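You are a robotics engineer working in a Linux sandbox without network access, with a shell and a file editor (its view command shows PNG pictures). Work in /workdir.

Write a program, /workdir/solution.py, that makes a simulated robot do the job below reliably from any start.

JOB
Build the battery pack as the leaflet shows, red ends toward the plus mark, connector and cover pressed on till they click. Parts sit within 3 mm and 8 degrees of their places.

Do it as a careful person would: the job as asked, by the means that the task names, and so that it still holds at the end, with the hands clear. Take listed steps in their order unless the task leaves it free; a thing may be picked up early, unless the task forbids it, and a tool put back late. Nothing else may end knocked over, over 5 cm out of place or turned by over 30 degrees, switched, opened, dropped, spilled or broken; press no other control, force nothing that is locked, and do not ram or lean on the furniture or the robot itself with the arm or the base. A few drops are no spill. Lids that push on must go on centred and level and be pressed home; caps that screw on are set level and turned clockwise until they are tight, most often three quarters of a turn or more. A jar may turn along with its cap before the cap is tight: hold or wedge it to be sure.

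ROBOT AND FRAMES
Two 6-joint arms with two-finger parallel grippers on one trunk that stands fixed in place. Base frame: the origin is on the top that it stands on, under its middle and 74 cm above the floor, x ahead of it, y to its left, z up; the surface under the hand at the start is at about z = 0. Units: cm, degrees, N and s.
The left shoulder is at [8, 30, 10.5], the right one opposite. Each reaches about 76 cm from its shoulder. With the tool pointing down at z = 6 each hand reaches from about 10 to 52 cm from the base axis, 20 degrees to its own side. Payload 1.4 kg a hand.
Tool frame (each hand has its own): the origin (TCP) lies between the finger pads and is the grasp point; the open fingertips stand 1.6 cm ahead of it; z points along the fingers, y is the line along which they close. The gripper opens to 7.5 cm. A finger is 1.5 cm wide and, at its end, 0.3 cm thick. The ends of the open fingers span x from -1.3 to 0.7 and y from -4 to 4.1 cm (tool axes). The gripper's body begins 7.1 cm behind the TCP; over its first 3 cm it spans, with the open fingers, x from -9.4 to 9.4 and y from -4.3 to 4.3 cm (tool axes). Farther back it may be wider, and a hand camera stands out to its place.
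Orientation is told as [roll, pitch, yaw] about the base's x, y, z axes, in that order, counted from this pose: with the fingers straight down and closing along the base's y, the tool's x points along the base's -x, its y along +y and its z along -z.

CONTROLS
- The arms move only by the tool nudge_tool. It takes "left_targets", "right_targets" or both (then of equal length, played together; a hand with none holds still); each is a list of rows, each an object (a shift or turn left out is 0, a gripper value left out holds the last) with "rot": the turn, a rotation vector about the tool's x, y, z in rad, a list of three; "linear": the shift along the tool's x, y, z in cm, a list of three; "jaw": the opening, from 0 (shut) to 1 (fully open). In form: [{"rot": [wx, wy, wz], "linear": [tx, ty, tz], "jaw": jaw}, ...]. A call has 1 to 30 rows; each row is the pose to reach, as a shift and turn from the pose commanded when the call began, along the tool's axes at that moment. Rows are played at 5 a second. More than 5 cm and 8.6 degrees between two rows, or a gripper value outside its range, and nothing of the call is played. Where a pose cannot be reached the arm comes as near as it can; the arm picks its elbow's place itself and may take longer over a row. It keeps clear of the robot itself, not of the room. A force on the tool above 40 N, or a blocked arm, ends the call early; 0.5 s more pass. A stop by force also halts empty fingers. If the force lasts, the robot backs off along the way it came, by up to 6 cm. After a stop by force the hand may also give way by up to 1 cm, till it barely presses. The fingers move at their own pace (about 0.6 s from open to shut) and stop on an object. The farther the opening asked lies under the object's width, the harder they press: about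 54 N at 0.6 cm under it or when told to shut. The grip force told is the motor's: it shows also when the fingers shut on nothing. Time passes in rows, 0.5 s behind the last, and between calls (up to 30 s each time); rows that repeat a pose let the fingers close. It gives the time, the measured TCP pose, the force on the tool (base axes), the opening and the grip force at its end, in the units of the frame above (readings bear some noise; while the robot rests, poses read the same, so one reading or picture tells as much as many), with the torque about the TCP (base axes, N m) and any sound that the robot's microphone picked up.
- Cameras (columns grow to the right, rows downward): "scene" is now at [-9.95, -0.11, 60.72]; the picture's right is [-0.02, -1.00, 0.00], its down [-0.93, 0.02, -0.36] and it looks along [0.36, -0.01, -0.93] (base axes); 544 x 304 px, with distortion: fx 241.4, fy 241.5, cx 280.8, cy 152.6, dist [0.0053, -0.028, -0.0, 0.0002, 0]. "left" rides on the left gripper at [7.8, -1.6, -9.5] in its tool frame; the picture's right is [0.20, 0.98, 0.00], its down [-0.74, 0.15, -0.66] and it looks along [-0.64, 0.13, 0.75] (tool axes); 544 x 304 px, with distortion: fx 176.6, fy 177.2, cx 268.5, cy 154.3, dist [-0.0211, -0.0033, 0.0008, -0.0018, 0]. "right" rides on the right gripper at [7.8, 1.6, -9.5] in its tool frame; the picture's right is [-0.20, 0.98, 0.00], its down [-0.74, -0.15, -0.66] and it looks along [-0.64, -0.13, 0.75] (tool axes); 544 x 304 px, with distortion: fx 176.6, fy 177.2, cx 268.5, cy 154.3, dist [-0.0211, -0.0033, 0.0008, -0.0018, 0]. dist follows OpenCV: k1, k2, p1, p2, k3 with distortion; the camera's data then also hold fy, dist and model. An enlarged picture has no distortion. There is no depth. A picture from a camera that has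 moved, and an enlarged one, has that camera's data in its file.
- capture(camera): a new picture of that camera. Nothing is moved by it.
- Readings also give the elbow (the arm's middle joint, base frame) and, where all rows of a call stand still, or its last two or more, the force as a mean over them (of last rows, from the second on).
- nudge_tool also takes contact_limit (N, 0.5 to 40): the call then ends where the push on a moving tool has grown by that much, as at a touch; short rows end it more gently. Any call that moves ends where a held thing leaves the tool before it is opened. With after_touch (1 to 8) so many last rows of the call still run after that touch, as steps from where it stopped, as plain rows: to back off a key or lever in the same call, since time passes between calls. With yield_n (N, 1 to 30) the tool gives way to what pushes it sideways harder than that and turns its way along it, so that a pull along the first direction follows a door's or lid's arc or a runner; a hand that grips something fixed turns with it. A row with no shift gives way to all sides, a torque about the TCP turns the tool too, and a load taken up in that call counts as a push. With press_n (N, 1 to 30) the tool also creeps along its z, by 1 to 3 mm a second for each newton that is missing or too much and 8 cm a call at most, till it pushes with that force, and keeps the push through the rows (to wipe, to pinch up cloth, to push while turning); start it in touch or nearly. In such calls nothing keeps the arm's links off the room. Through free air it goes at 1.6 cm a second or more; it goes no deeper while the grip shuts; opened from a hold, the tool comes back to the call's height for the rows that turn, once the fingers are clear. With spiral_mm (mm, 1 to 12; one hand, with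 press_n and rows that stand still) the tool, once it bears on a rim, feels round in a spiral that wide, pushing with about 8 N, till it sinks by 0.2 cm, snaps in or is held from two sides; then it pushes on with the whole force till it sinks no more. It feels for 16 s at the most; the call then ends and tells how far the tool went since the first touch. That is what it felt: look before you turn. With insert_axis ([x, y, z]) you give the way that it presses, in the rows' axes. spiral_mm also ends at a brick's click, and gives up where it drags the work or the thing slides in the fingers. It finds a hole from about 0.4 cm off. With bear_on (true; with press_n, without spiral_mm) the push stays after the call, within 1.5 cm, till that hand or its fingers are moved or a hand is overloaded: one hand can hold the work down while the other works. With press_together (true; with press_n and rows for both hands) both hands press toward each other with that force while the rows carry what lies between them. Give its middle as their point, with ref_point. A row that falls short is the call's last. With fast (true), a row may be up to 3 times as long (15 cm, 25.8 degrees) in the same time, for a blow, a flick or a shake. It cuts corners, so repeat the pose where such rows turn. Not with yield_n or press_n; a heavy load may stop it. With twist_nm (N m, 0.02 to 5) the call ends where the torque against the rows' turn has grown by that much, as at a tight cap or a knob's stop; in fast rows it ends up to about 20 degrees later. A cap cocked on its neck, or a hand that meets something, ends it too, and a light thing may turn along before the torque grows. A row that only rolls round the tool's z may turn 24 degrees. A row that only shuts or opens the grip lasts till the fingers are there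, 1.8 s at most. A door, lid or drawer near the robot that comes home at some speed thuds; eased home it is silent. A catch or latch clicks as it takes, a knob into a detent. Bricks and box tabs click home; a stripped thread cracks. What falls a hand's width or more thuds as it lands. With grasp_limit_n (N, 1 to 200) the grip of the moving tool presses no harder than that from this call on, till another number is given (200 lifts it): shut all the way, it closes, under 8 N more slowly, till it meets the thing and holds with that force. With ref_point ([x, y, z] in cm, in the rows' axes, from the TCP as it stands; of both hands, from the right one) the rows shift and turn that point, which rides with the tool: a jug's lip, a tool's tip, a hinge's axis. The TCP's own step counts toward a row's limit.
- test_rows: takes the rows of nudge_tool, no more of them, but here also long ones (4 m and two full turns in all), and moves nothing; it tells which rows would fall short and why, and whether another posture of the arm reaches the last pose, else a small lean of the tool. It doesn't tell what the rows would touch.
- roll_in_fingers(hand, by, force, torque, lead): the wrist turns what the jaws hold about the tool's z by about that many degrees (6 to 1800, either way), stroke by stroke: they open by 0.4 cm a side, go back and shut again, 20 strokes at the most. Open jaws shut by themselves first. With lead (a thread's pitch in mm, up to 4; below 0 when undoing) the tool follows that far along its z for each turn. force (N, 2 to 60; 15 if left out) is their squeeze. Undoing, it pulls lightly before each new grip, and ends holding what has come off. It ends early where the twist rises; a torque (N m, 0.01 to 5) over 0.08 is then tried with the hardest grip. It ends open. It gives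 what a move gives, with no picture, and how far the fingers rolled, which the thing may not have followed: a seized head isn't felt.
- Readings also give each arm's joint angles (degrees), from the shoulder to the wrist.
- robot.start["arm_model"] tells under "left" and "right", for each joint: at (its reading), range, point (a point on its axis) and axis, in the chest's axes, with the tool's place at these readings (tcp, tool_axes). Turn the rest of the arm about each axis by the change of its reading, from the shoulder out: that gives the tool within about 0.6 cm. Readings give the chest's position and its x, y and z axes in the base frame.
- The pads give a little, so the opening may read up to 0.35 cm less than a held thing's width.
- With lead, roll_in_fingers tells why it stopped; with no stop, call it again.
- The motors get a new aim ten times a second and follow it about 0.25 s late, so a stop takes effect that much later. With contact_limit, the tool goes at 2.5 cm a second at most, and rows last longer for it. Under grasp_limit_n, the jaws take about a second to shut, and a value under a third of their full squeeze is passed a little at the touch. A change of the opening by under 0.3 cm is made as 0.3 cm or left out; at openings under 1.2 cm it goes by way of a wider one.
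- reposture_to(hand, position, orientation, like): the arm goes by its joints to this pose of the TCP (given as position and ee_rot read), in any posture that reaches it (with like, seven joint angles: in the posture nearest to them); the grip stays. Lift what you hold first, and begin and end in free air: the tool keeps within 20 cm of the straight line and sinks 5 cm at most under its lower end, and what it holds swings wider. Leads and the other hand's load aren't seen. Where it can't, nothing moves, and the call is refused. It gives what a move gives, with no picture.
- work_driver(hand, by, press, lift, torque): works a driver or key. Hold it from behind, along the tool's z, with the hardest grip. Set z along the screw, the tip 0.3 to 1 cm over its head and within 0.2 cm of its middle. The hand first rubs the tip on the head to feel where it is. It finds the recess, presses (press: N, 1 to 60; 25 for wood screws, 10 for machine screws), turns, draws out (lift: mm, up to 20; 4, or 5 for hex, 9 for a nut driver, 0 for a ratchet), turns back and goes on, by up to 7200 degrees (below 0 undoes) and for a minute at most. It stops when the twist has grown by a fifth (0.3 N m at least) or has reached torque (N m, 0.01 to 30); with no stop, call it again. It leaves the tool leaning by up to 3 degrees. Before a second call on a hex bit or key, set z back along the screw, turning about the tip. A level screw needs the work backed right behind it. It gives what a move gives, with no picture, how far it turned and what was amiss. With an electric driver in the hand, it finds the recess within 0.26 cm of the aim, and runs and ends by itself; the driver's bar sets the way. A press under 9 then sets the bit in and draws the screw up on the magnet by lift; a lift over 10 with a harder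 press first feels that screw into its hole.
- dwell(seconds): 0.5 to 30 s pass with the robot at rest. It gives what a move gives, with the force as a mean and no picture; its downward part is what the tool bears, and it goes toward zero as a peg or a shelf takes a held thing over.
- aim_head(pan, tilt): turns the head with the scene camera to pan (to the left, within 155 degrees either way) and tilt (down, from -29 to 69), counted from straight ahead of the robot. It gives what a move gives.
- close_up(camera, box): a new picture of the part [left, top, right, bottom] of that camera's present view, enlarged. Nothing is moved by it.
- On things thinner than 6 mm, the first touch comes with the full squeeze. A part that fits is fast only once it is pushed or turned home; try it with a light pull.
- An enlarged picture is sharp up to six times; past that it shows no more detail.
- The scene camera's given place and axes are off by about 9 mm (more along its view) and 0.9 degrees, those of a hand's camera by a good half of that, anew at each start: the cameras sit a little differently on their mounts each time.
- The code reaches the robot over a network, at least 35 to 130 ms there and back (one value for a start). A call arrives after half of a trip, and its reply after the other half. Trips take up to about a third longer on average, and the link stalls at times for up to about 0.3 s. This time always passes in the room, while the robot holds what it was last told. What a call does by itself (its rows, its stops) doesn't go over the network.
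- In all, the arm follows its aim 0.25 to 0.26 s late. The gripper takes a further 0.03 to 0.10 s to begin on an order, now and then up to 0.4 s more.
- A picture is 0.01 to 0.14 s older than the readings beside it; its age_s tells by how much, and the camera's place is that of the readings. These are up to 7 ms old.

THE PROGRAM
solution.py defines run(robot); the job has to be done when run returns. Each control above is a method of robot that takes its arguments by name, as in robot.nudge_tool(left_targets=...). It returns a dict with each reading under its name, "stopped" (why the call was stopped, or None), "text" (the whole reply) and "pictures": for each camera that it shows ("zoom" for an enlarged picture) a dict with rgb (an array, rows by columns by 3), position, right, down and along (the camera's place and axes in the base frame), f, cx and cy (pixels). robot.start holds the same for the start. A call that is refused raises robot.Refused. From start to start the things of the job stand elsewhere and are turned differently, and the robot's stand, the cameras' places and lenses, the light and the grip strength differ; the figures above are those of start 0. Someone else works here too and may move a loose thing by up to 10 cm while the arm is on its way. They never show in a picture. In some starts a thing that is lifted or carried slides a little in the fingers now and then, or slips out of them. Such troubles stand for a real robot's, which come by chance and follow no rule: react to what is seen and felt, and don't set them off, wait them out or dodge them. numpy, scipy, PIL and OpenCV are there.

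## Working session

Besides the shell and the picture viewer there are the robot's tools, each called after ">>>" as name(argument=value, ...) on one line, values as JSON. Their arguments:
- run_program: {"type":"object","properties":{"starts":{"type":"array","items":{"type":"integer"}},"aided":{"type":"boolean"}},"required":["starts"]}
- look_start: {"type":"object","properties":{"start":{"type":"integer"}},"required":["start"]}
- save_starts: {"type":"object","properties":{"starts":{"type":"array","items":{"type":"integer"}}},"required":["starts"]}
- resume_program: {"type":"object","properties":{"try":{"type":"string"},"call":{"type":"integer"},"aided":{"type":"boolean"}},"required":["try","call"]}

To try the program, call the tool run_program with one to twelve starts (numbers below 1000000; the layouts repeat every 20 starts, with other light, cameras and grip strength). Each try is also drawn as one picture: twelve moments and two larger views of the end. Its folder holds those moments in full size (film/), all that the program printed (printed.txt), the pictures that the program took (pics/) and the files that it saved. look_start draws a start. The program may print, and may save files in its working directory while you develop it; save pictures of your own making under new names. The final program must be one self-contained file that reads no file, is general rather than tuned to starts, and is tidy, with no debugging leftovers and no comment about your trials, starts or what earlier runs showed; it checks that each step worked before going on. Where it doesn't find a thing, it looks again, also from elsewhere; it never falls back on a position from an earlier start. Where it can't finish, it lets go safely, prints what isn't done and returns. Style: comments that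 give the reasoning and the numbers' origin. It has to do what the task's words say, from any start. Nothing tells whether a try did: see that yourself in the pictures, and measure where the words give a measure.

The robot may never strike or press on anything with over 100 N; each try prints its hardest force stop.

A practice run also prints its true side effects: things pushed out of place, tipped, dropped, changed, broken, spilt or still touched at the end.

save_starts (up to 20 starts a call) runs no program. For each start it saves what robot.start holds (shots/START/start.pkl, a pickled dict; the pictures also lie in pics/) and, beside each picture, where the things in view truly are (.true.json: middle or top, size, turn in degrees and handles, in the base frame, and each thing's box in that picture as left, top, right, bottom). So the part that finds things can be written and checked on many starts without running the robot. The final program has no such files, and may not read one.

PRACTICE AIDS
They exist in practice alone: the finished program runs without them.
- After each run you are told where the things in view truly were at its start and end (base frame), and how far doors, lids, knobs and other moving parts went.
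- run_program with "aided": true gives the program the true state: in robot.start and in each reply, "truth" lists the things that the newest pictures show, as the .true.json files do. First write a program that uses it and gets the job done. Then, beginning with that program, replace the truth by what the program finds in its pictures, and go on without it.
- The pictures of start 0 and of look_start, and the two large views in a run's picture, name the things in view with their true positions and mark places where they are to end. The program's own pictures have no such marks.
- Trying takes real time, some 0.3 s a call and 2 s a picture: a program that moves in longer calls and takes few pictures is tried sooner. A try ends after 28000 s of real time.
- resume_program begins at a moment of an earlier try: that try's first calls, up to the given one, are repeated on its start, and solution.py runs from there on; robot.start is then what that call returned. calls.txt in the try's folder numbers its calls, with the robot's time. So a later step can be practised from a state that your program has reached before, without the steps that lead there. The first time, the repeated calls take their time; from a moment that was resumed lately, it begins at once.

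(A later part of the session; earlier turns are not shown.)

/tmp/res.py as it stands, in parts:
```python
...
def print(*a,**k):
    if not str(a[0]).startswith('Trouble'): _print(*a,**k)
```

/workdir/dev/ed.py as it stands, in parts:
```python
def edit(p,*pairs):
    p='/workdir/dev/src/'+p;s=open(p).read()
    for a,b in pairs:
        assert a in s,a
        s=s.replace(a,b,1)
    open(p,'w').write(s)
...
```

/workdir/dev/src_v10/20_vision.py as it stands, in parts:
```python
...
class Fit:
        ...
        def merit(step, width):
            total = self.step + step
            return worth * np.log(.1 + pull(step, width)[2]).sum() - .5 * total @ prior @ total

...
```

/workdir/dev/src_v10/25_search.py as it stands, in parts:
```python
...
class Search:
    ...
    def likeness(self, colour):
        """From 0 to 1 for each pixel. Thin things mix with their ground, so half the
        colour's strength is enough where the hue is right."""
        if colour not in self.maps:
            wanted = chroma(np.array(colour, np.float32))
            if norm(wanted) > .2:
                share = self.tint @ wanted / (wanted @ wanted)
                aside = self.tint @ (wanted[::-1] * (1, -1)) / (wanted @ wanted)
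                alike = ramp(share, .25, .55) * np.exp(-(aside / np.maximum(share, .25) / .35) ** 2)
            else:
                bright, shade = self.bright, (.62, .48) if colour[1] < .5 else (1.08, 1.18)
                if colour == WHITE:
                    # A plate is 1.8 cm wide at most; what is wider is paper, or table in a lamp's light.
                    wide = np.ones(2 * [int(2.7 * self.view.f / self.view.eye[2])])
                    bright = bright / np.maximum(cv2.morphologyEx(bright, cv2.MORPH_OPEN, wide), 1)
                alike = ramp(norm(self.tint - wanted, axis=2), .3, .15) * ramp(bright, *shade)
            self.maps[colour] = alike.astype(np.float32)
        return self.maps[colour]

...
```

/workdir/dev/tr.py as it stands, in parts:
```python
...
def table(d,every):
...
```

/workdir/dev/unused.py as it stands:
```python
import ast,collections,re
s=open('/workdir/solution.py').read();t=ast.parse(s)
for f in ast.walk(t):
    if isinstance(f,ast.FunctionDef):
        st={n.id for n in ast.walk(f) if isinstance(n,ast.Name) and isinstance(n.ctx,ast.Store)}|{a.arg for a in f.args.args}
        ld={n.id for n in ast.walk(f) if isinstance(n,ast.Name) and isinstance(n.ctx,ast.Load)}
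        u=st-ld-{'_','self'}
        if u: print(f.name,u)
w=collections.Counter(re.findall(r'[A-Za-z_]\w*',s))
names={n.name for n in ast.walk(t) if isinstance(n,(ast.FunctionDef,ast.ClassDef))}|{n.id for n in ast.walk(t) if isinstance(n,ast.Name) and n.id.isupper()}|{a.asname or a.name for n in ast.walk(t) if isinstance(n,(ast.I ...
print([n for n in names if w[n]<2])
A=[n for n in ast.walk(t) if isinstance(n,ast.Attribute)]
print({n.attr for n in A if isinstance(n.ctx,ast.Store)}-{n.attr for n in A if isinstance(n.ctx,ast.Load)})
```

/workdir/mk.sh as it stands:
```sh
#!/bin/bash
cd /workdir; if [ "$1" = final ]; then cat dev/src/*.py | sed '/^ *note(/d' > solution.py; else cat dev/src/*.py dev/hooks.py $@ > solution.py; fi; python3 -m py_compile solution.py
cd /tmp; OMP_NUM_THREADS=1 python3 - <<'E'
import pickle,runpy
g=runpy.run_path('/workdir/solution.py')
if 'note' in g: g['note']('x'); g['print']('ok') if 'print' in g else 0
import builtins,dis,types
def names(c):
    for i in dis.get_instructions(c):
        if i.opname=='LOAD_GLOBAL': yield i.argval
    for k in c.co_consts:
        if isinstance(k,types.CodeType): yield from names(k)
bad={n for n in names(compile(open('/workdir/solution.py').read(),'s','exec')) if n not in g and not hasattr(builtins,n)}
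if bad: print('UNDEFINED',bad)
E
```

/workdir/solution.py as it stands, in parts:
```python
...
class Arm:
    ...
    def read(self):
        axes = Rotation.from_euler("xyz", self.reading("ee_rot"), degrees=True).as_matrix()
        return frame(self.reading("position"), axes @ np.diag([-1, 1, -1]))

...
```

```bash
cd /workdir && grep -l "leant\|brush\|bump\|thud" runs/04[89]_*/notes.txt runs/05*/notes.txt runs/06*/notes.txt | tr '\n' ' '; echo; grep -h " ! " runs/06[0-5]_*/notes.txt | sed 's/^\[[0-9]*\] *//; s/[0-9.]\+/N/g' | cut -c1-170 | sort | uniq -c | sort -rn | head -20; cat dev/hooks.py | head -80
```

```text
runs/050_start1020/notes.txt runs/052_start3000/notes.txt runs/062_start7060/notes.txt 
    140 ! nudge_tool heard: snap
      3 ! nudge_tool right hand out of reach, approached as far as the arm can: row N (row N: the arm would meet the robot's body; short by N cm and N degrees)
      3 ! nudge_tool left hand out of reach, approached as far as the arm can: row N (row N: the arm would meet the robot's body; short by N cm and N degrees)
      2 ! nudge_tool stopped in row N (right hand): the arm was blocked (arm near the robot's body); the commanded pose is now the measured one
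      1 ! reposture_to the left forearm leant on something, up to N N
      1 ! nudge_tool the left forearm leant on something, up to N N
      1 ! nudge_tool stopped in row N (right hand): the held thing left the tool; the commanded pose is now the measured one
      1 ! nudge_tool stopped in row N (left hand): the held thing left the tool; the commanded pose is now the measured one
      1 ! nudge_tool stopped in row N (left hand): the force on the tool passed its limit at N N (the readings are from after the stop); the commanded pose is now the measured on


# ======== dev hooks
import pickle, sys, time, traceback
np.set_printoptions(precision=2, suppress=True, linewidth=200)
_LOG=open('notes.txt','w'); _FITS=[]; _N=[0]; _T0=time.time(); _CALLS=[]
def note(*a): print('[%d]'%_N[0],*a,file=_LOG,flush=True)
def _name(shape):
    for k in (BOARD,CELL,CONNECTOR,COVER,*PLATES.values()):
        if k.shape is shape: return k.name
        if k.forms[-1].shape is shape: return 'lying '+k.name
    return 'jig' if shape is JIG or shape is BED else 'fingers'
def _tag(shape): return _name(shape) if _name(shape)!='fingers' else shape.solids
_call=Rig.call
def _c(self,name,**k):
    r=_call(self,name,**k); _N[0]+=1
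    _CALLS.append((name,k,{**{a:b for a,b in r.items() if a!='pictures'},'est':[(_name(a.load.kind.shape),a.hand,a.grip) for a in getattr(self,'arms',[]) if a.load],'base':self.base[:3,3]}))
    if name not in('close_up','test_rows'):
        odd=[l for l in r['text'].split('\n') if not re.match(r'(stops so far|clock|left_|right_|chest|head pan|(left|right) joints allow)',l)]
        if odd: note('   !',name,' | '.join(odd)[:420])
    return r
Rig.call=_c
_vi=View.__init__
def _v(self,*a): _vi(self,*a); self.n=_N[0]
View.__init__=_v
_sv0=Fit.solve
def _s(self,lever,*a,**k):
    self.count=len(lever);_sv0(self,lever,*a,**k)
Fit.solve=_s;Fit.count=0
_init=Fit.__init__; _VIEWS={}
def _i(self,shape,guess,views,others,spread,*a,**k):
    _init(self,shape,guess,views,others,spread,*a,**k)
    for v in views[::-1]:
      if not hasattr(v,'saved'):
        v.saved=1; cv2.imwrite('v%03d.png'%v.n,np.clip(v.image[...,::-1]*160,0,255).astype(np.uint8))
    _FITS.append(dict(more=[(w.n,w.f,w.centre,w.pose.copy()) for w in views[1:]],n=v.n,f=v.f,c=v.centre,view=v.pose.copy(),shape=_tag(shape),guess=guess,pose=self.pose,spread=spread,a=a,k=k,q=self.quality,
        others=[(_tag(s),p) for s,p in others],by=sys._getframe(1).f_code.co_name))
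    if (self.spread[0]>.07 or _FITS[-1]['by']!='fitted') and _FITS[-1]['by'] not in('<genexpr>','fit_loose','sight_load'): note('   fit%d %s %s q%.2f n%d'%(len(_FITS)-1,_FITS[-1]['by'],_name(shape),self.quality,self.count),self.step)
Fit.__init__=_i
def _wrap(cls,name,after=None):
    f=getattr(cls,name)
    def g(self,*a,**k):
        if not after: note(name,*[getattr(x,'side',None) or x.kind.name for x in a if isinstance(x,(Arm,Part))],'t=%d'%(time.time()-_T0))
        r=f(self,*a,**k)
        if after: after(self,r,*a)
        return r
    setattr(cls,name,g)
for _n in('meet_jig','pick','place','comb','set_down','retrieve','hand_over'): _wrap(Job,_n)
_wrap(Job,'survey',lambda s,r,*a:note('survey base',s.rig.base[:3,3],len(s.pads),len(s.leaflets),[(p.kind.name,*p.pose[:2,3].round(1).tolist()) for p in s.loose]))
_wrap(Job,'plan',lambda s,r,*a:note('plan',r[0].side,r[1].kind.name,r[1].pose[:3,3],'grasp',r[2][:3,3],r[2][:3,2],'seat' if r[3] else 'detour seat',r[4][:3,3]))
_wrap(Arm,'set_gap',lambda s,r,g,*a:note('   gap',round(g,2),'->',s.gap,s.reading('grasp_force')))
_KINDS={k.name:k for k in (BOARD,CELL,CONNECTOR,COVER,*PLATES.values())}; _SEATS=[s for st in STEPS for s in st]; _STATES={}; _RESUME=None
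_ARM=('met_jig','commanded','mount','stiffness','evidence','last_joints','last_rest')
_plan=Job.plan
def _p(self,*a,**k):
    if not any(a.load for a in self.rig.arms):
        import copy
        _STATES[_N[0]]=copy.deepcopy(dict(arms=[{k:getattr(a,k) for k in _ARM} for a in self.rig.arms],base=self.rig.base,readings={k:v for k,v in self.rig.readings.items() if k!='pictures'},
          loose=[(p.kind.name,p.pose) for p in self.loose],built=[(p.kind.name,p.pose) for p in self.built],open=[_SEATS.index(s) for s in self.open],
          pads=[(s.solids[0].corners,p) for s,p in self.pads],leaflets=[(s.solids[0].corners,p) for s,p in self.leaflets],busy=self.busy and self.busy.side,head_mount=self.head_mount,clearings=self.clearings))
    return _plan(self,*a,**k)
Job.plan=_p
_jinit=Job.__init__
def _ji(self,robot):
    if not _RESUME:
        _STATES['start']=robot.start;return _jinit(self,robot)
    S=pickle.load(open('/workdir/runs/%s/states.pkl'%_RESUME[0],'rb'));s=S[_RESUME[1]];_STATES['start']=S['start'];_N[0]=_RESUME[1];_CALLS.extend([('x',{},{})]*_N[0])
    class R:
        start=S['start']
        def __getattr__(_,n): return getattr(robot,n)
    _jinit(self,R());r=self.rig;r.readings.update(s['readings']);r.base=s['base']
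    for a,d in zip(r.arms,s['arms']): a.__dict__.update({'met_jig':True,**d})
    self.loose,self.built=([Part(_KINDS[n],p) for n,p in s[k]] for k in('loose','built'));self.open=[_SEATS[i] for i in s['open']]
    self.pads=[(Shape([Solid(c,PINK)]),p) for c,p in s['pads']];self.leaflets=[(Shape([Solid(c,WHITE)]),p) for c,p in s['leaflets']]
    self.head_mount=s['head_mount'];self.clearings=s.get('clearings');self.busy={a.side:a for a in r.arms}.get(s['busy'])
Job.__init__=_ji
_survey=Job.survey
def _sv(self):
    if _RESUME and not hasattr(self,'resumed'): self.resumed=True;return
    _survey(self)
```

```bash
cd /workdir && grep -B4 "leant\|brush\|bump\|thud" runs/050_start1020/notes.txt runs/052_start3000/notes.txt | cut -c1-200 | head -30; grep -c "force on the tool passed" runs/04[89]_*/notes.txt runs/05*/notes.txt runs/06*/notes.txt | grep -v ":0"
```

```text
runs/050_start1020/notes.txt-[217]    sighted [0.0] [-0.39  0.9   0.   -0.   -0.    0.17]
runs/050_start1020/notes.txt-[222]    identify white plate [(0.35, 18.8, 32.3), (0.38, 17.3, 30.0), (0.13, 9.3, 43.4), (0.22, 8.3, 44.6), (0.05, 14.6, 28.7)]
runs/050_start1020/notes.txt-[222] plan left white plate [17.34 29.98  0.9 ] grasp [-0.3   0.    1.78] [ 0.  0. -1.] seat [-0.36 -3.55  2.1 ]
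runs/050_start1020/notes.txt-[222] pick left white plate t=429
runs/050_start1020/notes.txt:[223]    ! nudge_tool the left forearm leant on something, up to 7 N
--
runs/052_start3000/notes.txt-[68]    sound 0.09
runs/052_start3000/notes.txt-[72]    gap 0 -> 0.38 53.9
runs/052_start3000/notes.txt-[73]    load q0.65 [ 0.    0.01 -0.   -0.01  0.01  0.13] 
runs/052_start3000/notes.txt-[74] place right board t=188
runs/052_start3000/notes.txt:[75]    ! nudge_tool the right upper arm leant on something, up to 11 N
runs/051_start2000/notes.txt:1
runs/062_start7060/notes.txt:1
```

```bash
cd /workdir && ./mk.sh final && python3 dev/unused.py; awk 'length>104{print FILENAME":"NR": "length}' solution.py; python3 - <<'E'
import re
s=open('/workdir/solution.py').read()
for m in re.finditer(r'\n\n\n\n+',s): print('blank run at line',s[:m.start()].count('\n')+1)
for i,l in enumerate(s.split('\n'),1):
    if re.search(r'note\(|truth|start [0-9]|trial|run [0-9]|debug|pickle|open\(',l): print(i,l)
    if l!=l.rstrip(): print('trailing',i)
print(s.count('\n'))
E
```

```text
['run']
set()
solution.py:630: 105
blank run at line 581
575             trials = np.random.default_rng(0).normal(size=(400, 7)) * self.spread
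576             ranked = sorted(trials, key=lambda trial: -merit(trial, reach / 5))
577             starts += [(trial, reach / 4) for trial in ranked[:8]]
891     # -- from readings to the truth and back
2066
```

```bash
cd /workdir && python3 - <<'E'
exec(open('/workdir/dev/ed.py').read())
edit('25_search.py',("# A plate is 1.8 cm wide at most; what is wider is paper, or table in a lamp's light.","# A plate is 1.8 cm wide at most; what is wider is paper or lamplit table."))
edit('20_vision.py',('''            trials = np.random.default_rng(0).normal(size=(400, 7)) * self.spread
            ranked = sorted(trials, key=lambda trial: -merit(trial, reach / 5))
            starts += [(trial, reach / 4) for trial in ranked[:8]]
''','''            steps = np.random.default_rng(0).normal(size=(400, 7)) * self.spread
            ranked = sorted(steps, key=lambda step: -merit(step, reach / 5))
            starts += [(step, reach / 4) for step in ranked[:8]]
'''))
import re
p='/workdir/dev/src/20_vision.py';s=open(p).read().rstrip('\n')+'\n';open(p,'w').write(s)
E
head -3 dev/src/25_search.py | cat -A | cut -c1-40; ./mk.sh final; awk 'length>104{print FILENAME":"NR": "length}' solution.py; sed -n 576,590p solution.py; grep -n -B3 "^# ----" solution.py | cut -c1-60
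```

```text
$
$
# --------------------------------------
            ranked = sorted(steps, key=lambda step: -merit(step, reach / 5))
            starts += [(step, reach / 4) for step in ranked[:8]]
        results = [settle(step, np.geomspace(width, last, 10)) for step, width in starts]
        step = max(results, key=lambda result: merit(result, last))
        self.step = self.step + step
        self.quality = np.mean(pull(step, max(last, 1.))[2] > .15)


# ------------------------------------------------------------------- searching pictures

TABLE_GRID = np.moveaxis(np.mgrid[-30:16, -40:41, :1][..., 0], 0, -1).astype(float)


def ramp(value, nought, one):
    return np.clip((value - nought) / (one - nought), 0, 1)
34-        self.stray = stray
35-
36-
37:# -------------------------------------------------------
--
85-    return np.degrees(np.arccos(np.clip(unit(a) @ unit(b)
86-
87-
88:# -------------------------------------------------------
--
344-ROBOT = Shape([*POSTS.solids,
345-               *[box((2.3, 9.7), (y - 10.2, y + 10.2), (
346-
347:# ------------------------------------------------------
--
581-        self.quality = np.mean(pull(step, max(last, 1.))
582-
583-
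584:# ------------------------------------------------------
--
779-        return wedges
780-
781-
782:# ------------------------------------------------------
--
1081-                    self.base @ camera_pose(tiles[0]) i
1082-
1083-
1084:# -----------------------------------------------------
--
1187-    return carry(pose, shape.box + margin * np.sign(sha
1188-
1189-
1190:# -----------------------------------------------------
```

```bash
cd /workdir && sed -i '1i\\' dev/src/20_vision.py && ./mk.sh final && sed -n 343,350p solution.py | cut -c1-60 && md5sum solution.py && cp solution.py dev/final_a.py
```

```text
               *[rod((6, y, 0), (6, y, 14), 5.5) for y in (-
ROBOT = Shape([*POSTS.solids,
               *[box((2.3, 9.7), (y - 10.2, y + 10.2), (0, 6


# ----------------------------------------------------------

def camera_pose(picture):
7ca8871317f4d2771b5c221c033b63cf  solution.py
```

>>> run_program(starts=[10000,10021,10042,10063,10084,10105,10126,10147,10168,10189,10210,10231])

```text
start 10000: the program ran to its end; ended at 676 s after 481 calls; force stops 0; side effects: none; picture: runs/066_start10000/film.png
truly, at the start (base frame, cm): battery cell middle [15.9, 22.5, 1.5], turned 90.0 degrees; battery cell middle [15.9, 17.9, 1.5], turned 90.0 degrees; battery cell middle [15.9, 13.3, 1.5], turned 90.0 degrees; battery cell middle [15.9, 8.7, 1.5], turned 90.0 degrees; battery cell middle [15.9, 4.1, 1.5], turned 90.0 degrees; battery cell middle [15.4, -2.8, 1.4], turned 92.0 degrees; blue contact plate middle [15.9, -16.9, 1.4], turned -90.0 degrees; white contact plate middle [15.9, -6.5, 1.4], turned -90.0 degrees; white contact plate middle [15.9, -22.1, 1.4], turned -90.0 degrees; red contact plate middle [15.9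, -11.7, 1.4], turned -90.0 degrees; protection board middle [0.6, -16.3, 0.9], turned 78.0 degrees; battery connector middle [36.0, -4.7, 0.8], turned -18.0 degrees; battery cover middle [38.2, 11.1, 0.6], turned -87.0 degrees; lid hinge middle [28.9, 36.0, 1.4], turned 0.0 degrees; lid hinge middle [28.9, 41.0, 1.4], turned 0.0 degrees; flat battery middle [37.4, 46.0, 1.3], turned -90.0 degrees
truly, at the end (base frame, cm): battery connector middle [28.3, -12.3, 2.0], turned -90.0 degrees; battery cover middle [28.3, 0.0, 2.8], turned -90.0 degrees; processor middle [21.4, 51.8, 1.0], turned 0.0 degrees; radio card middle [21.4, 45.0, 1.0], turned -90.0 degrees; speaker middle [28.9, 52.5, 1.4], turned -90.0 degrees; memory stick middle [14.6, 39.8, 1.0], turned -90.0 degrees; speaker middle [28.9, 47.3, 1.4], turned -90.0 degrees; port board middle [21.4, 38.5, 1.3], turned -90.0 degrees; lid hinge middle [28.9, 41.0, 1.4], turned 0.0 degrees; coin cell middle [21.4, 33.0, 1.0], turned -90.0 degrees; lid hinge middle [28.9, 36.0, 1.4], turned 0.0 degrees; flat battery middle [37.4, 46.0, 1.3], turned -90.0 degrees; leaflet middle [54.3, 74.0, 13.3], turned -90.0 degrees
The pack is built.

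start 10021: the program ran to its end; ended at 715 s after 483 calls; force stops 0; side effects: none; picture: runs/066_start10021/film.png
truly, at the start (base frame, cm): battery cell middle [25.9, 22.5, 1.5], turned 90.0 degrees; battery cell middle [25.9, 17.9, 1.5], turned 90.0 degrees; battery cell middle [25.9, 13.3, 1.5], turned 90.0 degrees; battery cell middle [25.9, 8.7, 1.5], turned 90.0 degrees; battery cell middle [25.9, 4.1, 1.5], turned 90.0 degrees; battery cell middle [25.9, -0.5, 1.5], turned 90.0 degrees; blue contact plate middle [25.9, -16.9, 1.4], turned -90.0 degrees; white contact plate middle [25.9, -6.5, 1.4], turned -90.0 degrees; white contact plate middle [25.9, -22.1, 1.4], turned -90.0 degrees; red contact plate middle [25.9, -11.7, 1.4], turned -90.0 degrees; protection board middle [43.1, -19.0, 0.9], turned -109.0 degrees; battery connector middle [43.5, 13.5, 0.8], turned -179.0 degrees; battery cover middle [50.0, 9.8, 0.6], turned -92.0 degrees; lid hinge middle [38.9, 36.0, 1.4], turned 0.0 degrees; coin cell middle [31.4, 33.0, 1.0], turned -90.0 degrees; lid hinge middle [38.9, 41.0, 1.4], turned 0.0 degrees
truly, at the end (base frame, cm): battery connector middle [38.3, -12.3, 2.0], turned 90.0 degrees; battery cover middle [38.3, 0.0, 2.8], turned -90.0 degrees; memory stick middle [24.6, 50.0, 1.0], turned -90.0 degrees; memory stick middle [24.6, 39.8, 1.0], turned -90.0 degrees; processor middle [31.4, 51.8, 1.0], turned 0.0 degrees; radio card middle [31.4, 45.0, 1.0], turned -90.0 degrees; port board middle [31.4, 38.5, 1.3], turned -90.0 degrees; speaker middle [38.9, 52.5, 1.4], turned -90.0 degrees; speaker middle [38.9, 47.3, 1.4], turned -90.0 degrees; coin cell middle [31.4, 33.0, 1.0], turned -90.0 degrees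; lid hinge middle [38.9, 41.0, 1.4], turned 0.0 degrees; lid hinge middle [38.9, 36.0, 1.4], turned 0.0 degrees; flat battery middle [47.4, 46.0, 1.3], turned -90.0 degrees
The pack is built.

start 10042: the program ran to its end; ended at 982 s after 643 calls; force stops 0; side effects: none; picture: runs/066_start10042/film.png
truly, at the start (base frame, cm): battery cell middle [25.9, 27.5, 1.5], turned 90.0 degrees; battery cell middle [25.9, 22.9, 1.5], turned 90.0 degrees; battery cell middle [25.9, 18.3, 1.5], turned 90.0 degrees; battery cell middle [25.9, 13.7, 1.5], turned 90.0 degrees; battery cell middle [25.9, 9.1, 1.5], turned 90.0 degrees; battery cell middle [26.2, 2.2, 1.4], turned 90.0 degrees; blue contact plate middle [25.9, -11.9, 1.4], turned -90.0 degrees; white contact plate middle [25.9, -1.5, 1.4], turned -90.0 degrees; white contact plate middle [25.9, -17.1, 1.4], turned -90.0 degrees; red contact plate middle [25.9, -6.7, 1.4], turned -90.0 degrees; protection board middle [37.7, -15.1, 0.9], turned 0.0 degrees; battery connector middle [51.6, -5.5, 0.8], turned -139.0 degrees; battery cover middle [48.5, 14.1, 0.6], turned -82.0 degrees; lid hinge middle [38.9, 41.0, 1.4], turned 0.0 degrees; coin cell middle [31.4, 38.0, 1.0], turned -90.0 degrees; port board middle [31.4, 43.5, 1.3], turned -90.0 degrees
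truly, at the end (base frame, cm): battery cell middle [39.0, 4.9, 2.1], turned 0.0 degrees; battery connector middle [38.3, -7.3, 2.0], turned 90.0 degrees; battery cover middle [38.3, 5.0, 2.8], turned -90.0 degrees; memory stick middle [24.6, 55.0, 1.0], turned -90.0 degrees; memory stick middle [24.6, 44.8, 1.0], turned -90.0 degrees; radio card middle [31.4, 50.0, 1.0], turned -90.0 degrees; processor middle [31.4, 56.8, 1.0], turned 0.0 degrees; port board middle [31.4, 43.5, 1.3], turned -90.0 degrees; coin cell middle [31.4, 38.0, 1.0], turned -90.0 degrees; speaker middle [38.9, 52.3, 1.4], turned -90.0 degrees; lid hinge middle [38.9, 46.0, 1.4], turned 0.0 degrees; speaker middle [38.9, 57.5, 1.4], turned -90.0 degrees; lid hinge middle [38.9, 41.0, 1.4], turned 0.0 degrees; flat battery middle [47.4, 51.0, 1.3], turned -90.0 degrees
Trouble: the board doesn't go into its seat.
The pack is built.

start 10063: the program ran to its end; ended at 787 s after 517 calls; force stops 0; side effects: none; picture: runs/066_start10063/film.png
truly, at the start (base frame, cm): battery cell middle [25.9, 22.5, 1.5], turned 90.0 degrees; battery cell middle [25.9, 17.9, 1.5], turned 90.0 degrees; battery cell middle [25.9, 13.3, 1.5], turned 90.0 degrees; battery cell middle [25.9, 8.7, 1.5], turned 90.0 degrees; battery cell middle [25.9, 4.1, 1.5], turned 90.0 degrees; battery cell middle [25.9, -0.5, 1.5], turned 90.0 degrees; blue contact plate middle [25.9, -16.9, 1.4], turned -90.0 degrees; white contact plate middle [25.9, -6.5, 1.4], turned -90.0 degrees; white contact plate middle [25.9, -22.1, 1.4], turned -90.0 degrees; red contact plate middle [25.9, -11.7, 1.4], turned -90.0 degrees; protection board middle [36.6, -27.7, 0.9], turned -44.0 degrees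; battery connector middle [35.3, -18.3, 0.8], turned 131.0 degrees; battery cover middle [47.6, 3.3, 0.6], turned -91.0 degrees; lid hinge middle [38.9, 36.0, 1.4], turned 0.0 degrees; coin cell middle [31.4, 33.0, 1.0], turned -90.0 degrees; lid hinge middle [38.9, 41.0, 1.4], turned 0.0 degrees
truly, at the end (base frame, cm): battery connector middle [38.3, -12.3, 2.0], turned 90.0 degrees; battery cover middle [38.3, 0.0, 2.8], turned -90.0 degrees; memory stick middle [24.6, 50.0, 1.0], turned -90.0 degrees; memory stick middle [24.6, 39.8, 1.0], turned -90.0 degrees; processor middle [31.4, 51.8, 1.0], turned 0.0 degrees; radio card middle [31.4, 45.0, 1.0], turned -90.0 degrees; port board middle [31.4, 38.5, 1.3], turned -90.0 degrees; speaker middle [38.9, 52.5, 1.4], turned -90.0 degrees; speaker middle [38.9, 47.3, 1.4], turned -90.0 degrees; coin cell middle [31.4, 33.0, 1.0], turned -90.0 degrees; lid hinge middle [38.9, 41.0, 1.4], turned 0.0 degrees; lid hinge middle [38.9, 36.0, 1.4], turned 0.0 degrees; flat battery middle [47.4, 46.0, 1.3], turned -90.0 degrees
The pack is built.

start 10084: the program ran to its end; ended at 671 s after 462 calls; force stops 0; side effects: none; picture: runs/066_start10084/film.png
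truly, at the start (base frame, cm): battery cell middle [25.9, 22.5, 1.5], turned 90.0 degrees; battery cell middle [25.9, 17.9, 1.5], turned 90.0 degrees; battery cell middle [25.9, 13.3, 1.5], turned 90.0 degrees; battery cell middle [25.9, 8.7, 1.5], turned 90.0 degrees; battery cell middle [25.9, 4.1, 1.5], turned 90.0 degrees; battery cell middle [26.0, -2.7, 1.4], turned 91.0 degrees; blue contact plate middle [25.9, -16.9, 1.4], turned -90.0 degrees; white contact plate middle [25.9, -6.5, 1.4], turned -90.0 degrees; white contact plate middle [25.9, -22.1, 1.4], turned -90.0 degrees; red contact plate middle [25.9, -11.7, 1.4], turned -90.0 degrees; protection board middle [30.1, -30.4, 0.9], turned -137.0 degrees; battery connector middle [43.8, -20.3, 0.8], turned 152.0 degrees; battery cover middle [47.7, 15.3, 0.6], turned -85.0 degrees; lid hinge middle [38.9, 36.0, 1.4], turned 0.0 degrees; coin cell middle [31.4, 33.0, 1.0], turned -90.0 degrees; lid hinge middle [38.9, 41.0, 1.4], turned 0.0 degrees
truly, at the end (base frame, cm): battery connector middle [38.3, -12.3, 2.0], turned 90.0 degrees; battery cover middle [38.3, 0.0, 2.8], turned -90.0 degrees; memory stick middle [24.6, 50.0, 1.0], turned -90.0 degrees; memory stick middle [24.6, 39.8, 1.0], turned -90.0 degrees; processor middle [31.4, 51.8, 1.0], turned 0.0 degrees; radio card middle [31.4, 45.0, 1.0], turned -90.0 degrees; port board middle [31.4, 38.5, 1.3], turned -90.0 degrees; speaker middle [38.9, 52.5, 1.4], turned -90.0 degrees; speaker middle [38.9, 47.3, 1.4], turned -90.0 degrees; coin cell middle [31.4, 33.0, 1.0], turned -90.0 degrees; lid hinge middle [38.9, 41.0, 1.4], turned 0.0 degrees; lid hinge middle [38.9, 36.0, 1.4], turned 0.0 degrees; flat battery middle [47.4,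 46.0, 1.3], turned -90.0 degrees
The pack is built.

start 10105: the program ran to its end; ended at 651 s after 475 calls; force stops 0; side effects: none; picture: runs/066_start10105/film.png
truly, at the start (base frame, cm): battery cell middle [25.9, 27.5, 1.5], turned 90.0 degrees; battery cell middle [25.9, 22.9, 1.5], turned 90.0 degrees; battery cell middle [25.9, 18.3, 1.5], turned 90.0 degrees; battery cell middle [25.9, 13.7, 1.5], turned 90.0 degrees; battery cell middle [25.9, 9.1, 1.5], turned 90.0 degrees; battery cell middle [25.5, 4.5, 1.5], turned 90.0 degrees; blue contact plate middle [25.9, -11.9, 1.4], turned -90.0 degrees; white contact plate middle [25.9, -17.1, 1.4], turned -90.0 degrees; red contact plate middle [25.9, -6.7, 1.4], turned -90.0 degrees; protection board middle [42.7, -18.4, 0.9], turned 102.0 degrees; battery connector middle [35.9, -18.4, 0.8], turned -87.0 degrees; battery cover middle [47.6, 18.2, 0.6], turned -85.0 degrees; lid hinge middle [38.9, 41.0, 1.4], turned 0.0 degrees; coin cell middle [31.4, 38.0, 1.0], turned -90.0 degrees; port board middle [31.4, 43.5, 1.3], turned -90.0 degrees; lid hinge middle [38.9, 46.0, 1.4], turned 0.0 degrees
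truly, at the end (base frame, cm): battery connector middle [38.3, -7.3, 2.0], turned -90.0 degrees; battery cover middle [38.3, 5.0, 2.8], turned -90.0 degrees; memory stick middle [24.6, 55.0, 1.0], turned -90.0 degrees; memory stick middle [24.6, 44.8, 1.0], turned -90.0 degrees; radio card middle [31.4, 50.0, 1.0], turned -90.0 degrees; processor middle [31.4, 56.8, 1.0], turned 0.0 degrees; port board middle [31.4, 43.5, 1.3], turned -90.0 degrees; coin cell middle [31.4, 38.0, 1.0], turned -90.0 degrees; speaker middle [38.9, 52.3, 1.4], turned -90.0 degrees; lid hinge middle [38.9, 46.0, 1.4], turned 0.0 degrees; speaker middle [38.9, 57.5, 1.4], turned -90.0 degrees; lid hinge middle [38.9, 41.0, 1.4], turned 0.0 degrees; flat battery middle [47.4, 51.0, 1.3], turned -90.0 degrees
The pack is built.

start 10126: the program ran to its end; ended at 675 s after 473 calls; force stops 0; side effects: none; picture: runs/066_start10126/film.png
truly, at the start (base frame, cm): battery cell middle [25.9, 27.5, 1.5], turned 90.0 degrees; battery cell middle [25.9, 22.9, 1.5], turned 90.0 degrees; battery cell middle [25.9, 18.3, 1.5], turned 90.0 degrees; battery cell middle [25.9, 13.7, 1.5], turned 90.0 degrees; battery cell middle [25.9, 9.1, 1.5], turned 90.0 degrees; battery cell middle [25.9, 4.5, 1.5], turned 90.0 degrees; blue contact plate middle [25.9, -11.9, 1.4], turned -90.0 degrees; white contact plate middle [25.9, -17.1, 1.4], turned -90.0 degrees; red contact plate middle [25.9, -6.7, 1.4], turned -90.0 degrees; protection board middle [42.8, -21.6, 0.9], turned -32.0 degrees; battery connector middle [32.9, -23.0, 0.8], turned -138.0 degrees; battery cover middle [47.7, 19.5, 0.6], turned -81.0 degrees; lid hinge middle [38.9, 41.0, 1.4], turned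 0.0 degrees; coin cell middle [31.4, 38.0, 1.0], turned -90.0 degrees; port board middle [31.4, 43.5, 1.3], turned -90.0 degrees; lid hinge middle [38.9, 46.0, 1.4], turned 0.0 degrees
truly, at the end (base frame, cm): battery cell middle [36.7, 4.9, 2.1], turned 0.0 degrees; battery connector middle [38.3, -7.3, 2.0], turned -90.0 degrees; battery cover middle [38.3, 5.0, 2.8], turned -90.0 degrees; memory stick middle [24.6, 55.0, 1.0], turned -90.0 degrees; memory stick middle [24.6, 44.8, 1.0], turned -90.0 degrees; radio card middle [31.4, 50.0, 1.0], turned -90.0 degrees; processor middle [31.4, 56.8, 1.0], turned 0.0 degrees; port board middle [31.4, 43.5, 1.3], turned -90.0 degrees; coin cell middle [31.4, 38.0, 1.0], turned -90.0 degrees; speaker middle [38.9, 52.3, 1.4], turned -90.0 degrees; speaker middle [38.9, 57.5, 1.4], turned -90.0 degrees; lid hinge middle [38.9, 46.0, 1.4], turned 0.0 degrees; lid hinge middle [38.9, 41.0, 1.4], turned 0.0 degrees; flat battery middle [47.4, 51.0, 1.3], turned -90.0 degrees
The pack is built.

start 10147: the program ran to its end; ended at 658 s after 480 calls; force stops 0; side effects: none; picture: runs/066_start10147/film.png
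truly, at the start (base frame, cm): battery cell middle [25.9, 12.5, 1.5], turned 90.0 degrees; battery cell middle [25.9, 7.9, 1.5], turned 90.0 degrees; battery cell middle [25.9, 3.3, 1.5], turned 90.0 degrees; battery cell middle [25.9, -1.3, 1.5], turned 90.0 degrees; battery cell middle [25.9, -5.9, 1.5], turned 90.0 degrees; battery cell middle [25.9, -10.5, 1.5], turned 90.0 degrees; blue contact plate middle [25.9, -26.9, 1.4], turned -90.0 degrees; white contact plate middle [25.9, -16.5, 1.4], turned -90.0 degrees; white contact plate middle [25.9, -32.1, 1.4], turned -90.0 degrees; red contact plate middle [25.9, -21.7, 1.4], turned -90.0 degrees; protection board middle [40.0, -38.7, 0.9], turned 41.0 degrees; battery connector middle [17.6, -11.9, 0.8], turned -51.0 degrees; battery cover middle [46.9, 5.7, 0.6], turned -80.0 degrees; lid hinge middle [38.9, 31.0, 1.4], turned 0.0 degrees; lid hinge middle [38.9, 26.0, 1.4], turned 0.0 degrees; speaker middle [38.9, 37.3, 1.4], turned -90.0 degrees
truly, at the end (base frame, cm): battery connector middle [38.3, -22.3, 2.0], turned -90.0 degrees; battery cover middle [38.3, -10.0, 2.8], turned -90.0 degrees; memory stick middle [24.6, 40.0, 1.0], turned -90.0 degrees; processor middle [31.4, 41.8, 1.0], turned 0.0 degrees; radio card middle [31.4, 35.0, 1.0], turned -90.0 degrees; memory stick middle [24.6, 29.8, 1.0], turned -90.0 degrees; speaker middle [38.9, 42.5, 1.4], turned -90.0 degrees; speaker middle [38.9, 37.3, 1.4], turned -90.0 degrees; port board middle [31.4, 28.5, 1.3], turned -90.0 degrees; lid hinge middle [38.9, 31.0, 1.4], turned 0.0 degrees; coin cell middle [31.4, 23.0, 1.0], turned -90.0 degrees; lid hinge middle [38.9, 26.0, 1.4], turned 0.0 degrees; flat battery middle [47.4,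 36.0, 1.3], turned -90.0 degrees
The pack is built.

start 10168: the program ran to its end; ended at 803 s after 606 calls; force stops 0; side effects: none; picture: runs/066_start10168/film.png
truly, at the start (base frame, cm): battery cell middle [25.9, 12.5, 1.5], turned 90.0 degrees; battery cell middle [25.9, 7.9, 1.5], turned 90.0 degrees; battery cell middle [25.9, 3.3, 1.5], turned 90.0 degrees; battery cell middle [25.9, -1.3, 1.5], turned 90.0 degrees; battery cell middle [25.9, -5.9, 1.5], turned 90.0 degrees; battery cell middle [25.9, -10.5, 1.5], turned 90.0 degrees; blue contact plate middle [25.9, -26.9, 1.4], turned -90.0 degrees; white contact plate middle [25.9, -16.5, 1.4], turned -90.0 degrees; white contact plate middle [25.9, -32.1, 1.4], turned -90.0 degrees; red contact plate middle [25.9, -21.7, 1.4], turned -90.0 degrees; protection board middle [31.6, -39.7, 0.9], turned 166.0 degrees; battery connector middle [51.6, -22.3, 0.8], turned -7.0 degrees; battery cover middle [48.0, -5.2, 0.6], turned 82.0 degrees; lid hinge middle [38.9, 31.0, 1.4], turned 0.0 degrees; lid hinge middle [38.9, 26.0, 1.4], turned 0.0 degrees; speaker middle [38.9, 37.3, 1.4], turned -90.0 degrees
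truly, at the end (base frame, cm): battery connector middle [38.3, -22.3, 2.0], turned 90.0 degrees; battery cover middle [38.3, -10.0, 2.8], turned -90.0 degrees; memory stick middle [24.6, 40.0, 1.0], turned -90.0 degrees; processor middle [31.4, 41.8, 1.0], turned 0.0 degrees; radio card middle [31.4, 35.0, 1.0], turned -90.0 degrees; memory stick middle [24.6, 29.8, 1.0], turned -90.0 degrees; speaker middle [38.9, 42.5, 1.4], turned -90.0 degrees; speaker middle [38.9, 37.3, 1.4], turned -90.0 degrees; port board middle [31.4, 28.5, 1.3], turned -90.0 degrees; lid hinge middle [38.9, 31.0, 1.4], turned 0.0 degrees; coin cell middle [31.4, 23.0, 1.0], turned -90.0 degrees; lid hinge middle [38.9, 26.0, 1.4], turned 0.0 degrees; flat battery middle [47.4, 36.0, 1.3], turned -90.0 degrees
The pack is built.

start 10189: the program ran to its end; ended at 713 s after 488 calls; force stops 0; side effects: none; picture: runs/066_start10189/film.png
truly, at the start (base frame, cm): battery cell middle [25.9, 22.5, 1.5], turned 90.0 degrees; battery cell middle [25.9, 17.9, 1.5], turned 90.0 degrees; battery cell middle [25.9, 13.3, 1.5], turned 90.0 degrees; battery cell middle [25.9, 8.7, 1.5], turned 90.0 degrees; battery cell middle [25.9, 4.1, 1.5], turned 90.0 degrees; battery cell middle [26.1, -2.3, 1.4], turned 95.0 degrees; blue contact plate middle [25.9, -16.9, 1.4], turned -90.0 degrees; white contact plate middle [25.9, -22.1, 1.4], turned -90.0 degrees; red contact plate middle [25.9, -11.7, 1.4], turned -90.0 degrees; protection board middle [31.4, -34.9, 0.9], turned -164.0 degrees; battery connector middle [22.3, -29.6, 0.8], turned 121.0 degrees; battery cover middle [48.5, 12.8, 0.6], turned -85.0 degrees; lid hinge middle [38.9, 36.0, 1.4],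 turned 0.0 degrees; coin cell middle [31.4, 33.0, 1.0], turned -90.0 degrees; lid hinge middle [38.9, 41.0, 1.4], turned 0.0 degrees; port board middle [31.4, 38.5, 1.3], turned -90.0 degrees
truly, at the end (base frame, cm): battery connector middle [38.3, -12.3, 2.0], turned 90.0 degrees; battery cover middle [38.3, 0.0, 2.8], turned -90.0 degrees; memory stick middle [24.6, 50.0, 1.0], turned -90.0 degrees; memory stick middle [24.6, 39.8, 1.0], turned -90.0 degrees; processor middle [31.4, 51.8, 1.0], turned 0.0 degrees; radio card middle [31.4, 45.0, 1.0], turned -90.0 degrees; port board middle [31.4, 38.5, 1.3], turned -90.0 degrees; speaker middle [38.9, 52.5, 1.4], turned -90.0 degrees; speaker middle [38.9, 47.3, 1.4], turned -90.0 degrees; coin cell middle [31.4, 33.0, 1.0], turned -90.0 degrees; lid hinge middle [38.9, 41.0, 1.4], turned 0.0 degrees; lid hinge middle [38.9, 36.0, 1.4], turned 0.0 degrees; flat battery middle [47.4, 46.0, 1.3], turned -90.0 degrees
The pack is built.

start 10210: the program ran to its end; ended at 655 s after 446 calls; force stops 0; side effects: none; picture: runs/066_start10210/film.png
truly, at the start (base frame, cm): battery cell middle [20.9, 17.5, 1.5], turned 90.0 degrees; battery cell middle [20.9, 12.9, 1.5], turned 90.0 degrees; battery cell middle [21.3, 8.3, 1.5], turned 90.0 degrees; battery cell middle [20.9, 3.7, 1.5], turned 90.0 degrees; battery cell middle [20.9, -0.9, 1.5], turned 90.0 degrees; battery cell middle [20.9, -5.5, 1.5], turned 90.0 degrees; blue contact plate middle [20.9, -21.9, 1.4], turned -90.0 degrees; white contact plate middle [20.9, -11.5, 1.4], turned -90.0 degrees; white contact plate middle [20.9, -27.1, 1.4], turned -90.0 degrees; red contact plate middle [20.9, -16.7,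 1.4], turned -90.0 degrees; protection board middle [34.1, -25.4, 0.9], turned 1.0 degrees; battery connector middle [26.9, -33.5, 0.8], turned -146.0 degrees; battery cover middle [42.2, 6.8, 0.6], turned -86.0 degrees; lid hinge middle [33.9, 31.0, 1.4], turned 0.0 degrees; lid hinge middle [33.9, 36.0, 1.4], turned 0.0 degrees; flat battery middle [42.4, 41.0, 1.3], turned -90.0 degrees
truly, at the end (base frame, cm): battery connector middle [33.3, -17.3, 2.0], turned -90.0 degrees; battery cover middle [33.3, -5.0, 2.8], turned -90.0 degrees; memory stick middle [19.6, 45.0, 1.0], turned -90.0 degrees; processor middle [26.4, 46.8, 1.0], turned 0.0 degrees; radio card middle [26.4, 40.0, 1.0], turned -90.0 degrees; memory stick middle [19.6, 34.8, 1.0], turned -90.0 degrees; speaker middle [33.9, 47.5, 1.4], turned -90.0 degrees; speaker middle [33.9, 42.3, 1.4], turned -90.0 degrees; port board middle [26.4, 33.5, 1.3], turned -90.0 degrees; lid hinge middle [33.9, 36.0, 1.4], turned 0.0 degrees; coin cell middle [26.4, 28.0, 1.0], turned -90.0 degrees; lid hinge middle [33.9, 31.0, 1.4], turned 0.0 degrees; flat battery middle [42.4, 41.0, 1.3], turned -90.0 degrees
The pack is built.

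start 10231: the program ran to its end; ended at 680 s after 469 calls; force stops 0; side effects: none; picture: runs/066_start10231/film.png
truly, at the start (base frame, cm): battery cell middle [20.9, 22.5, 1.5], turned 90.0 degrees; battery cell middle [20.9, 17.9, 1.5], turned 90.0 degrees; battery cell middle [20.9, 13.3, 1.5], turned 90.0 degrees; battery cell middle [20.9, 8.7, 1.5], turned 90.0 degrees; battery cell middle [20.9, 4.1, 1.5], turned 90.0 degrees; battery cell middle [20.9, -0.5, 1.5], turned 90.0 degrees; blue contact plate middle [20.9, -16.9, 1.4], turned -90.0 degrees; white contact plate middle [20.9, -6.5, 1.4], turned -90.0 degrees; white contact plate middle [20.9, -22.1, 1.4], turned -90.0 degrees; red contact plate middle [20.9, -11.7, 1.4], turned -90.0 degrees; protection board middle [36.1, -25.2, 0.9], turned -128.0 degrees; battery connector middle [27.6, -33.5, 0.8], turned -140.0 degrees; battery cover middle [42.9, 9.9, 0.6], turned -93.0 degrees; lid hinge middle [33.9, 36.0, 1.4], turned 0.0 degrees; lid hinge middle [33.9, 41.0, 1.4], turned 0.0 degrees; coin cell middle [26.4, 33.0, 1.0], turned -90.0 degrees
truly, at the end (base frame, cm): battery connector middle [33.3, -12.3, 2.0], turned -91.0 degrees; battery cover middle [33.3, 0.0, 2.8], turned -90.0 degrees; memory stick middle [19.6, 50.0, 1.0], turned -90.0 degrees; processor middle [26.4, 51.8, 1.0], turned 0.0 degrees; radio card middle [26.4, 45.0, 1.0], turned -90.0 degrees; memory stick middle [19.6, 39.8, 1.0], turned -90.0 degrees; port board middle [26.4, 38.5, 1.3], turned -90.0 degrees; speaker middle [33.9, 52.5, 1.4], turned -90.0 degrees; speaker middle [33.9, 47.3, 1.4], turned -90.0 degrees; lid hinge middle [33.9, 41.0, 1.4], turned 0.0 degrees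; coin cell middle [26.4, 33.0, 1.0], turned -90.0 degrees; lid hinge middle [33.9, 36.0, 1.4], turned 0.0 degrees; flat battery middle [42.4, 46.0, 1.3], turned -90.0 degrees
The pack is built.
```

View /workdir/runs/066_start10042/film.png

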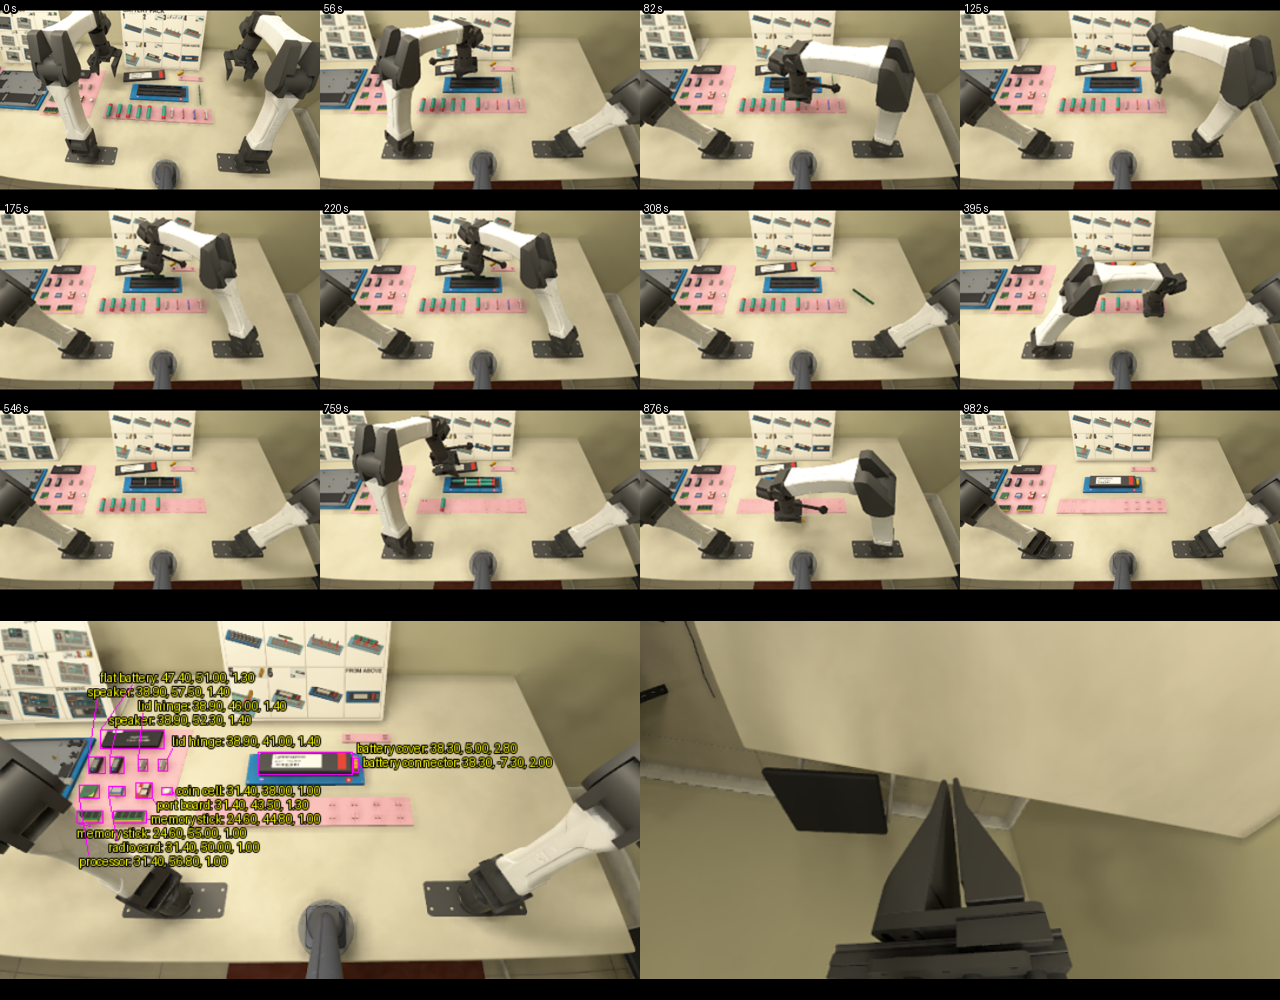

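```bash
cd /workdir && ls runs/066_start10042 runs/066_start10042/film | head -40; ls runs/066_start10042/pics | wc -l; sed -n 55,125p runs/066_start10042/calls.txt | cut -c1-200
```

```text
runs/066_start10042:
calls.txt
film
film.png
pics
printed.txt
solution.py

runs/066_start10042/film:
00_0s.png
01_56s.png
02_82s.png
03_125s.png
04_175s.png
05_220s.png
06_308s.png
07_395s.png
08_546s.png
09_759s.png
10_876s.png
11_982s.png
290
55 102.1 s close_up
56 103.1 s reposture_to
57 104.5 s nudge_tool
58 110.4 s nudge_tool
59 110.5 s close_up
60 113.0 s nudge_tool
61 114.9 s nudge_tool
62 115.9 s nudge_tool
63 116.1 s close_up
64 118.4 s nudge_tool
65 119.3 s reposture_to
66 120.6 s nudge_tool
67 121.6 s nudge_tool
68 122.9 s nudge_tool
69 123.0 s close_up
70 124.7 s nudge_tool
71 130.0 s nudge_tool
72 130.1 s close_up
73 131.9 s nudge_tool
74 132.9 s nudge_tool
75 133.1 s close_up
76 134.4 s nudge_tool
77 135.5 s nudge_tool
78 136.5 s nudge_tool
79 137.6 s nudge_tool
80 138.6 s nudge_tool
81 139.7 s nudge_tool
82 140.7 s nudge_tool
83 142.4 s nudge_tool
84 144.8 s nudge_tool
85 145.7 s reposture_to
86 146.6 s nudge_tool
87 146.7 s close_up
88 148.1 s nudge_tool
89 149.1 s nudge_tool
90 150.1 s nudge_tool
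91 151.4 s nudge_tool
92 152.4 s nudge_tool
93 154.3 s nudge_tool
94 156.8 s nudge_tool
95 157.6 s reposture_to
96 158.4 s nudge_tool
97 158.6 s close_up
98 160.0 s nudge_tool
99 161.0 s nudge_tool
100 162.1 s nudge_tool
101 163.2 s nudge_tool
102 164.2 s nudge_tool
103 165.4 s nudge_tool
104 166.4 s nudge_tool
105 168.1 s nudge_tool
106 170.7 s nudge_tool
107 171.6 s reposture_to
108 172.4 s nudge_tool
109 172.7 s close_up
110 173.9 s nudge_tool
111 175.0 s nudge_tool
112 176.0 s nudge_tool
113 177.1 s nudge_tool
114 178.1 s nudge_tool
115 179.2 s nudge_tool
116 180.2 s nudge_tool
117 182.1 s nudge_tool
118 184.6 s nudge_tool
119 185.4 s reposture_to
120 186.3 s nudge_tool
121 186.4 s close_up
122 187.8 s nudge_tool
123 188.9 s nudge_tool
124 189.0 s close_up
125 190.3 s nudge_tool
```

```bash
cd /workdir && ./mk.sh
```

```text
(no output)
```

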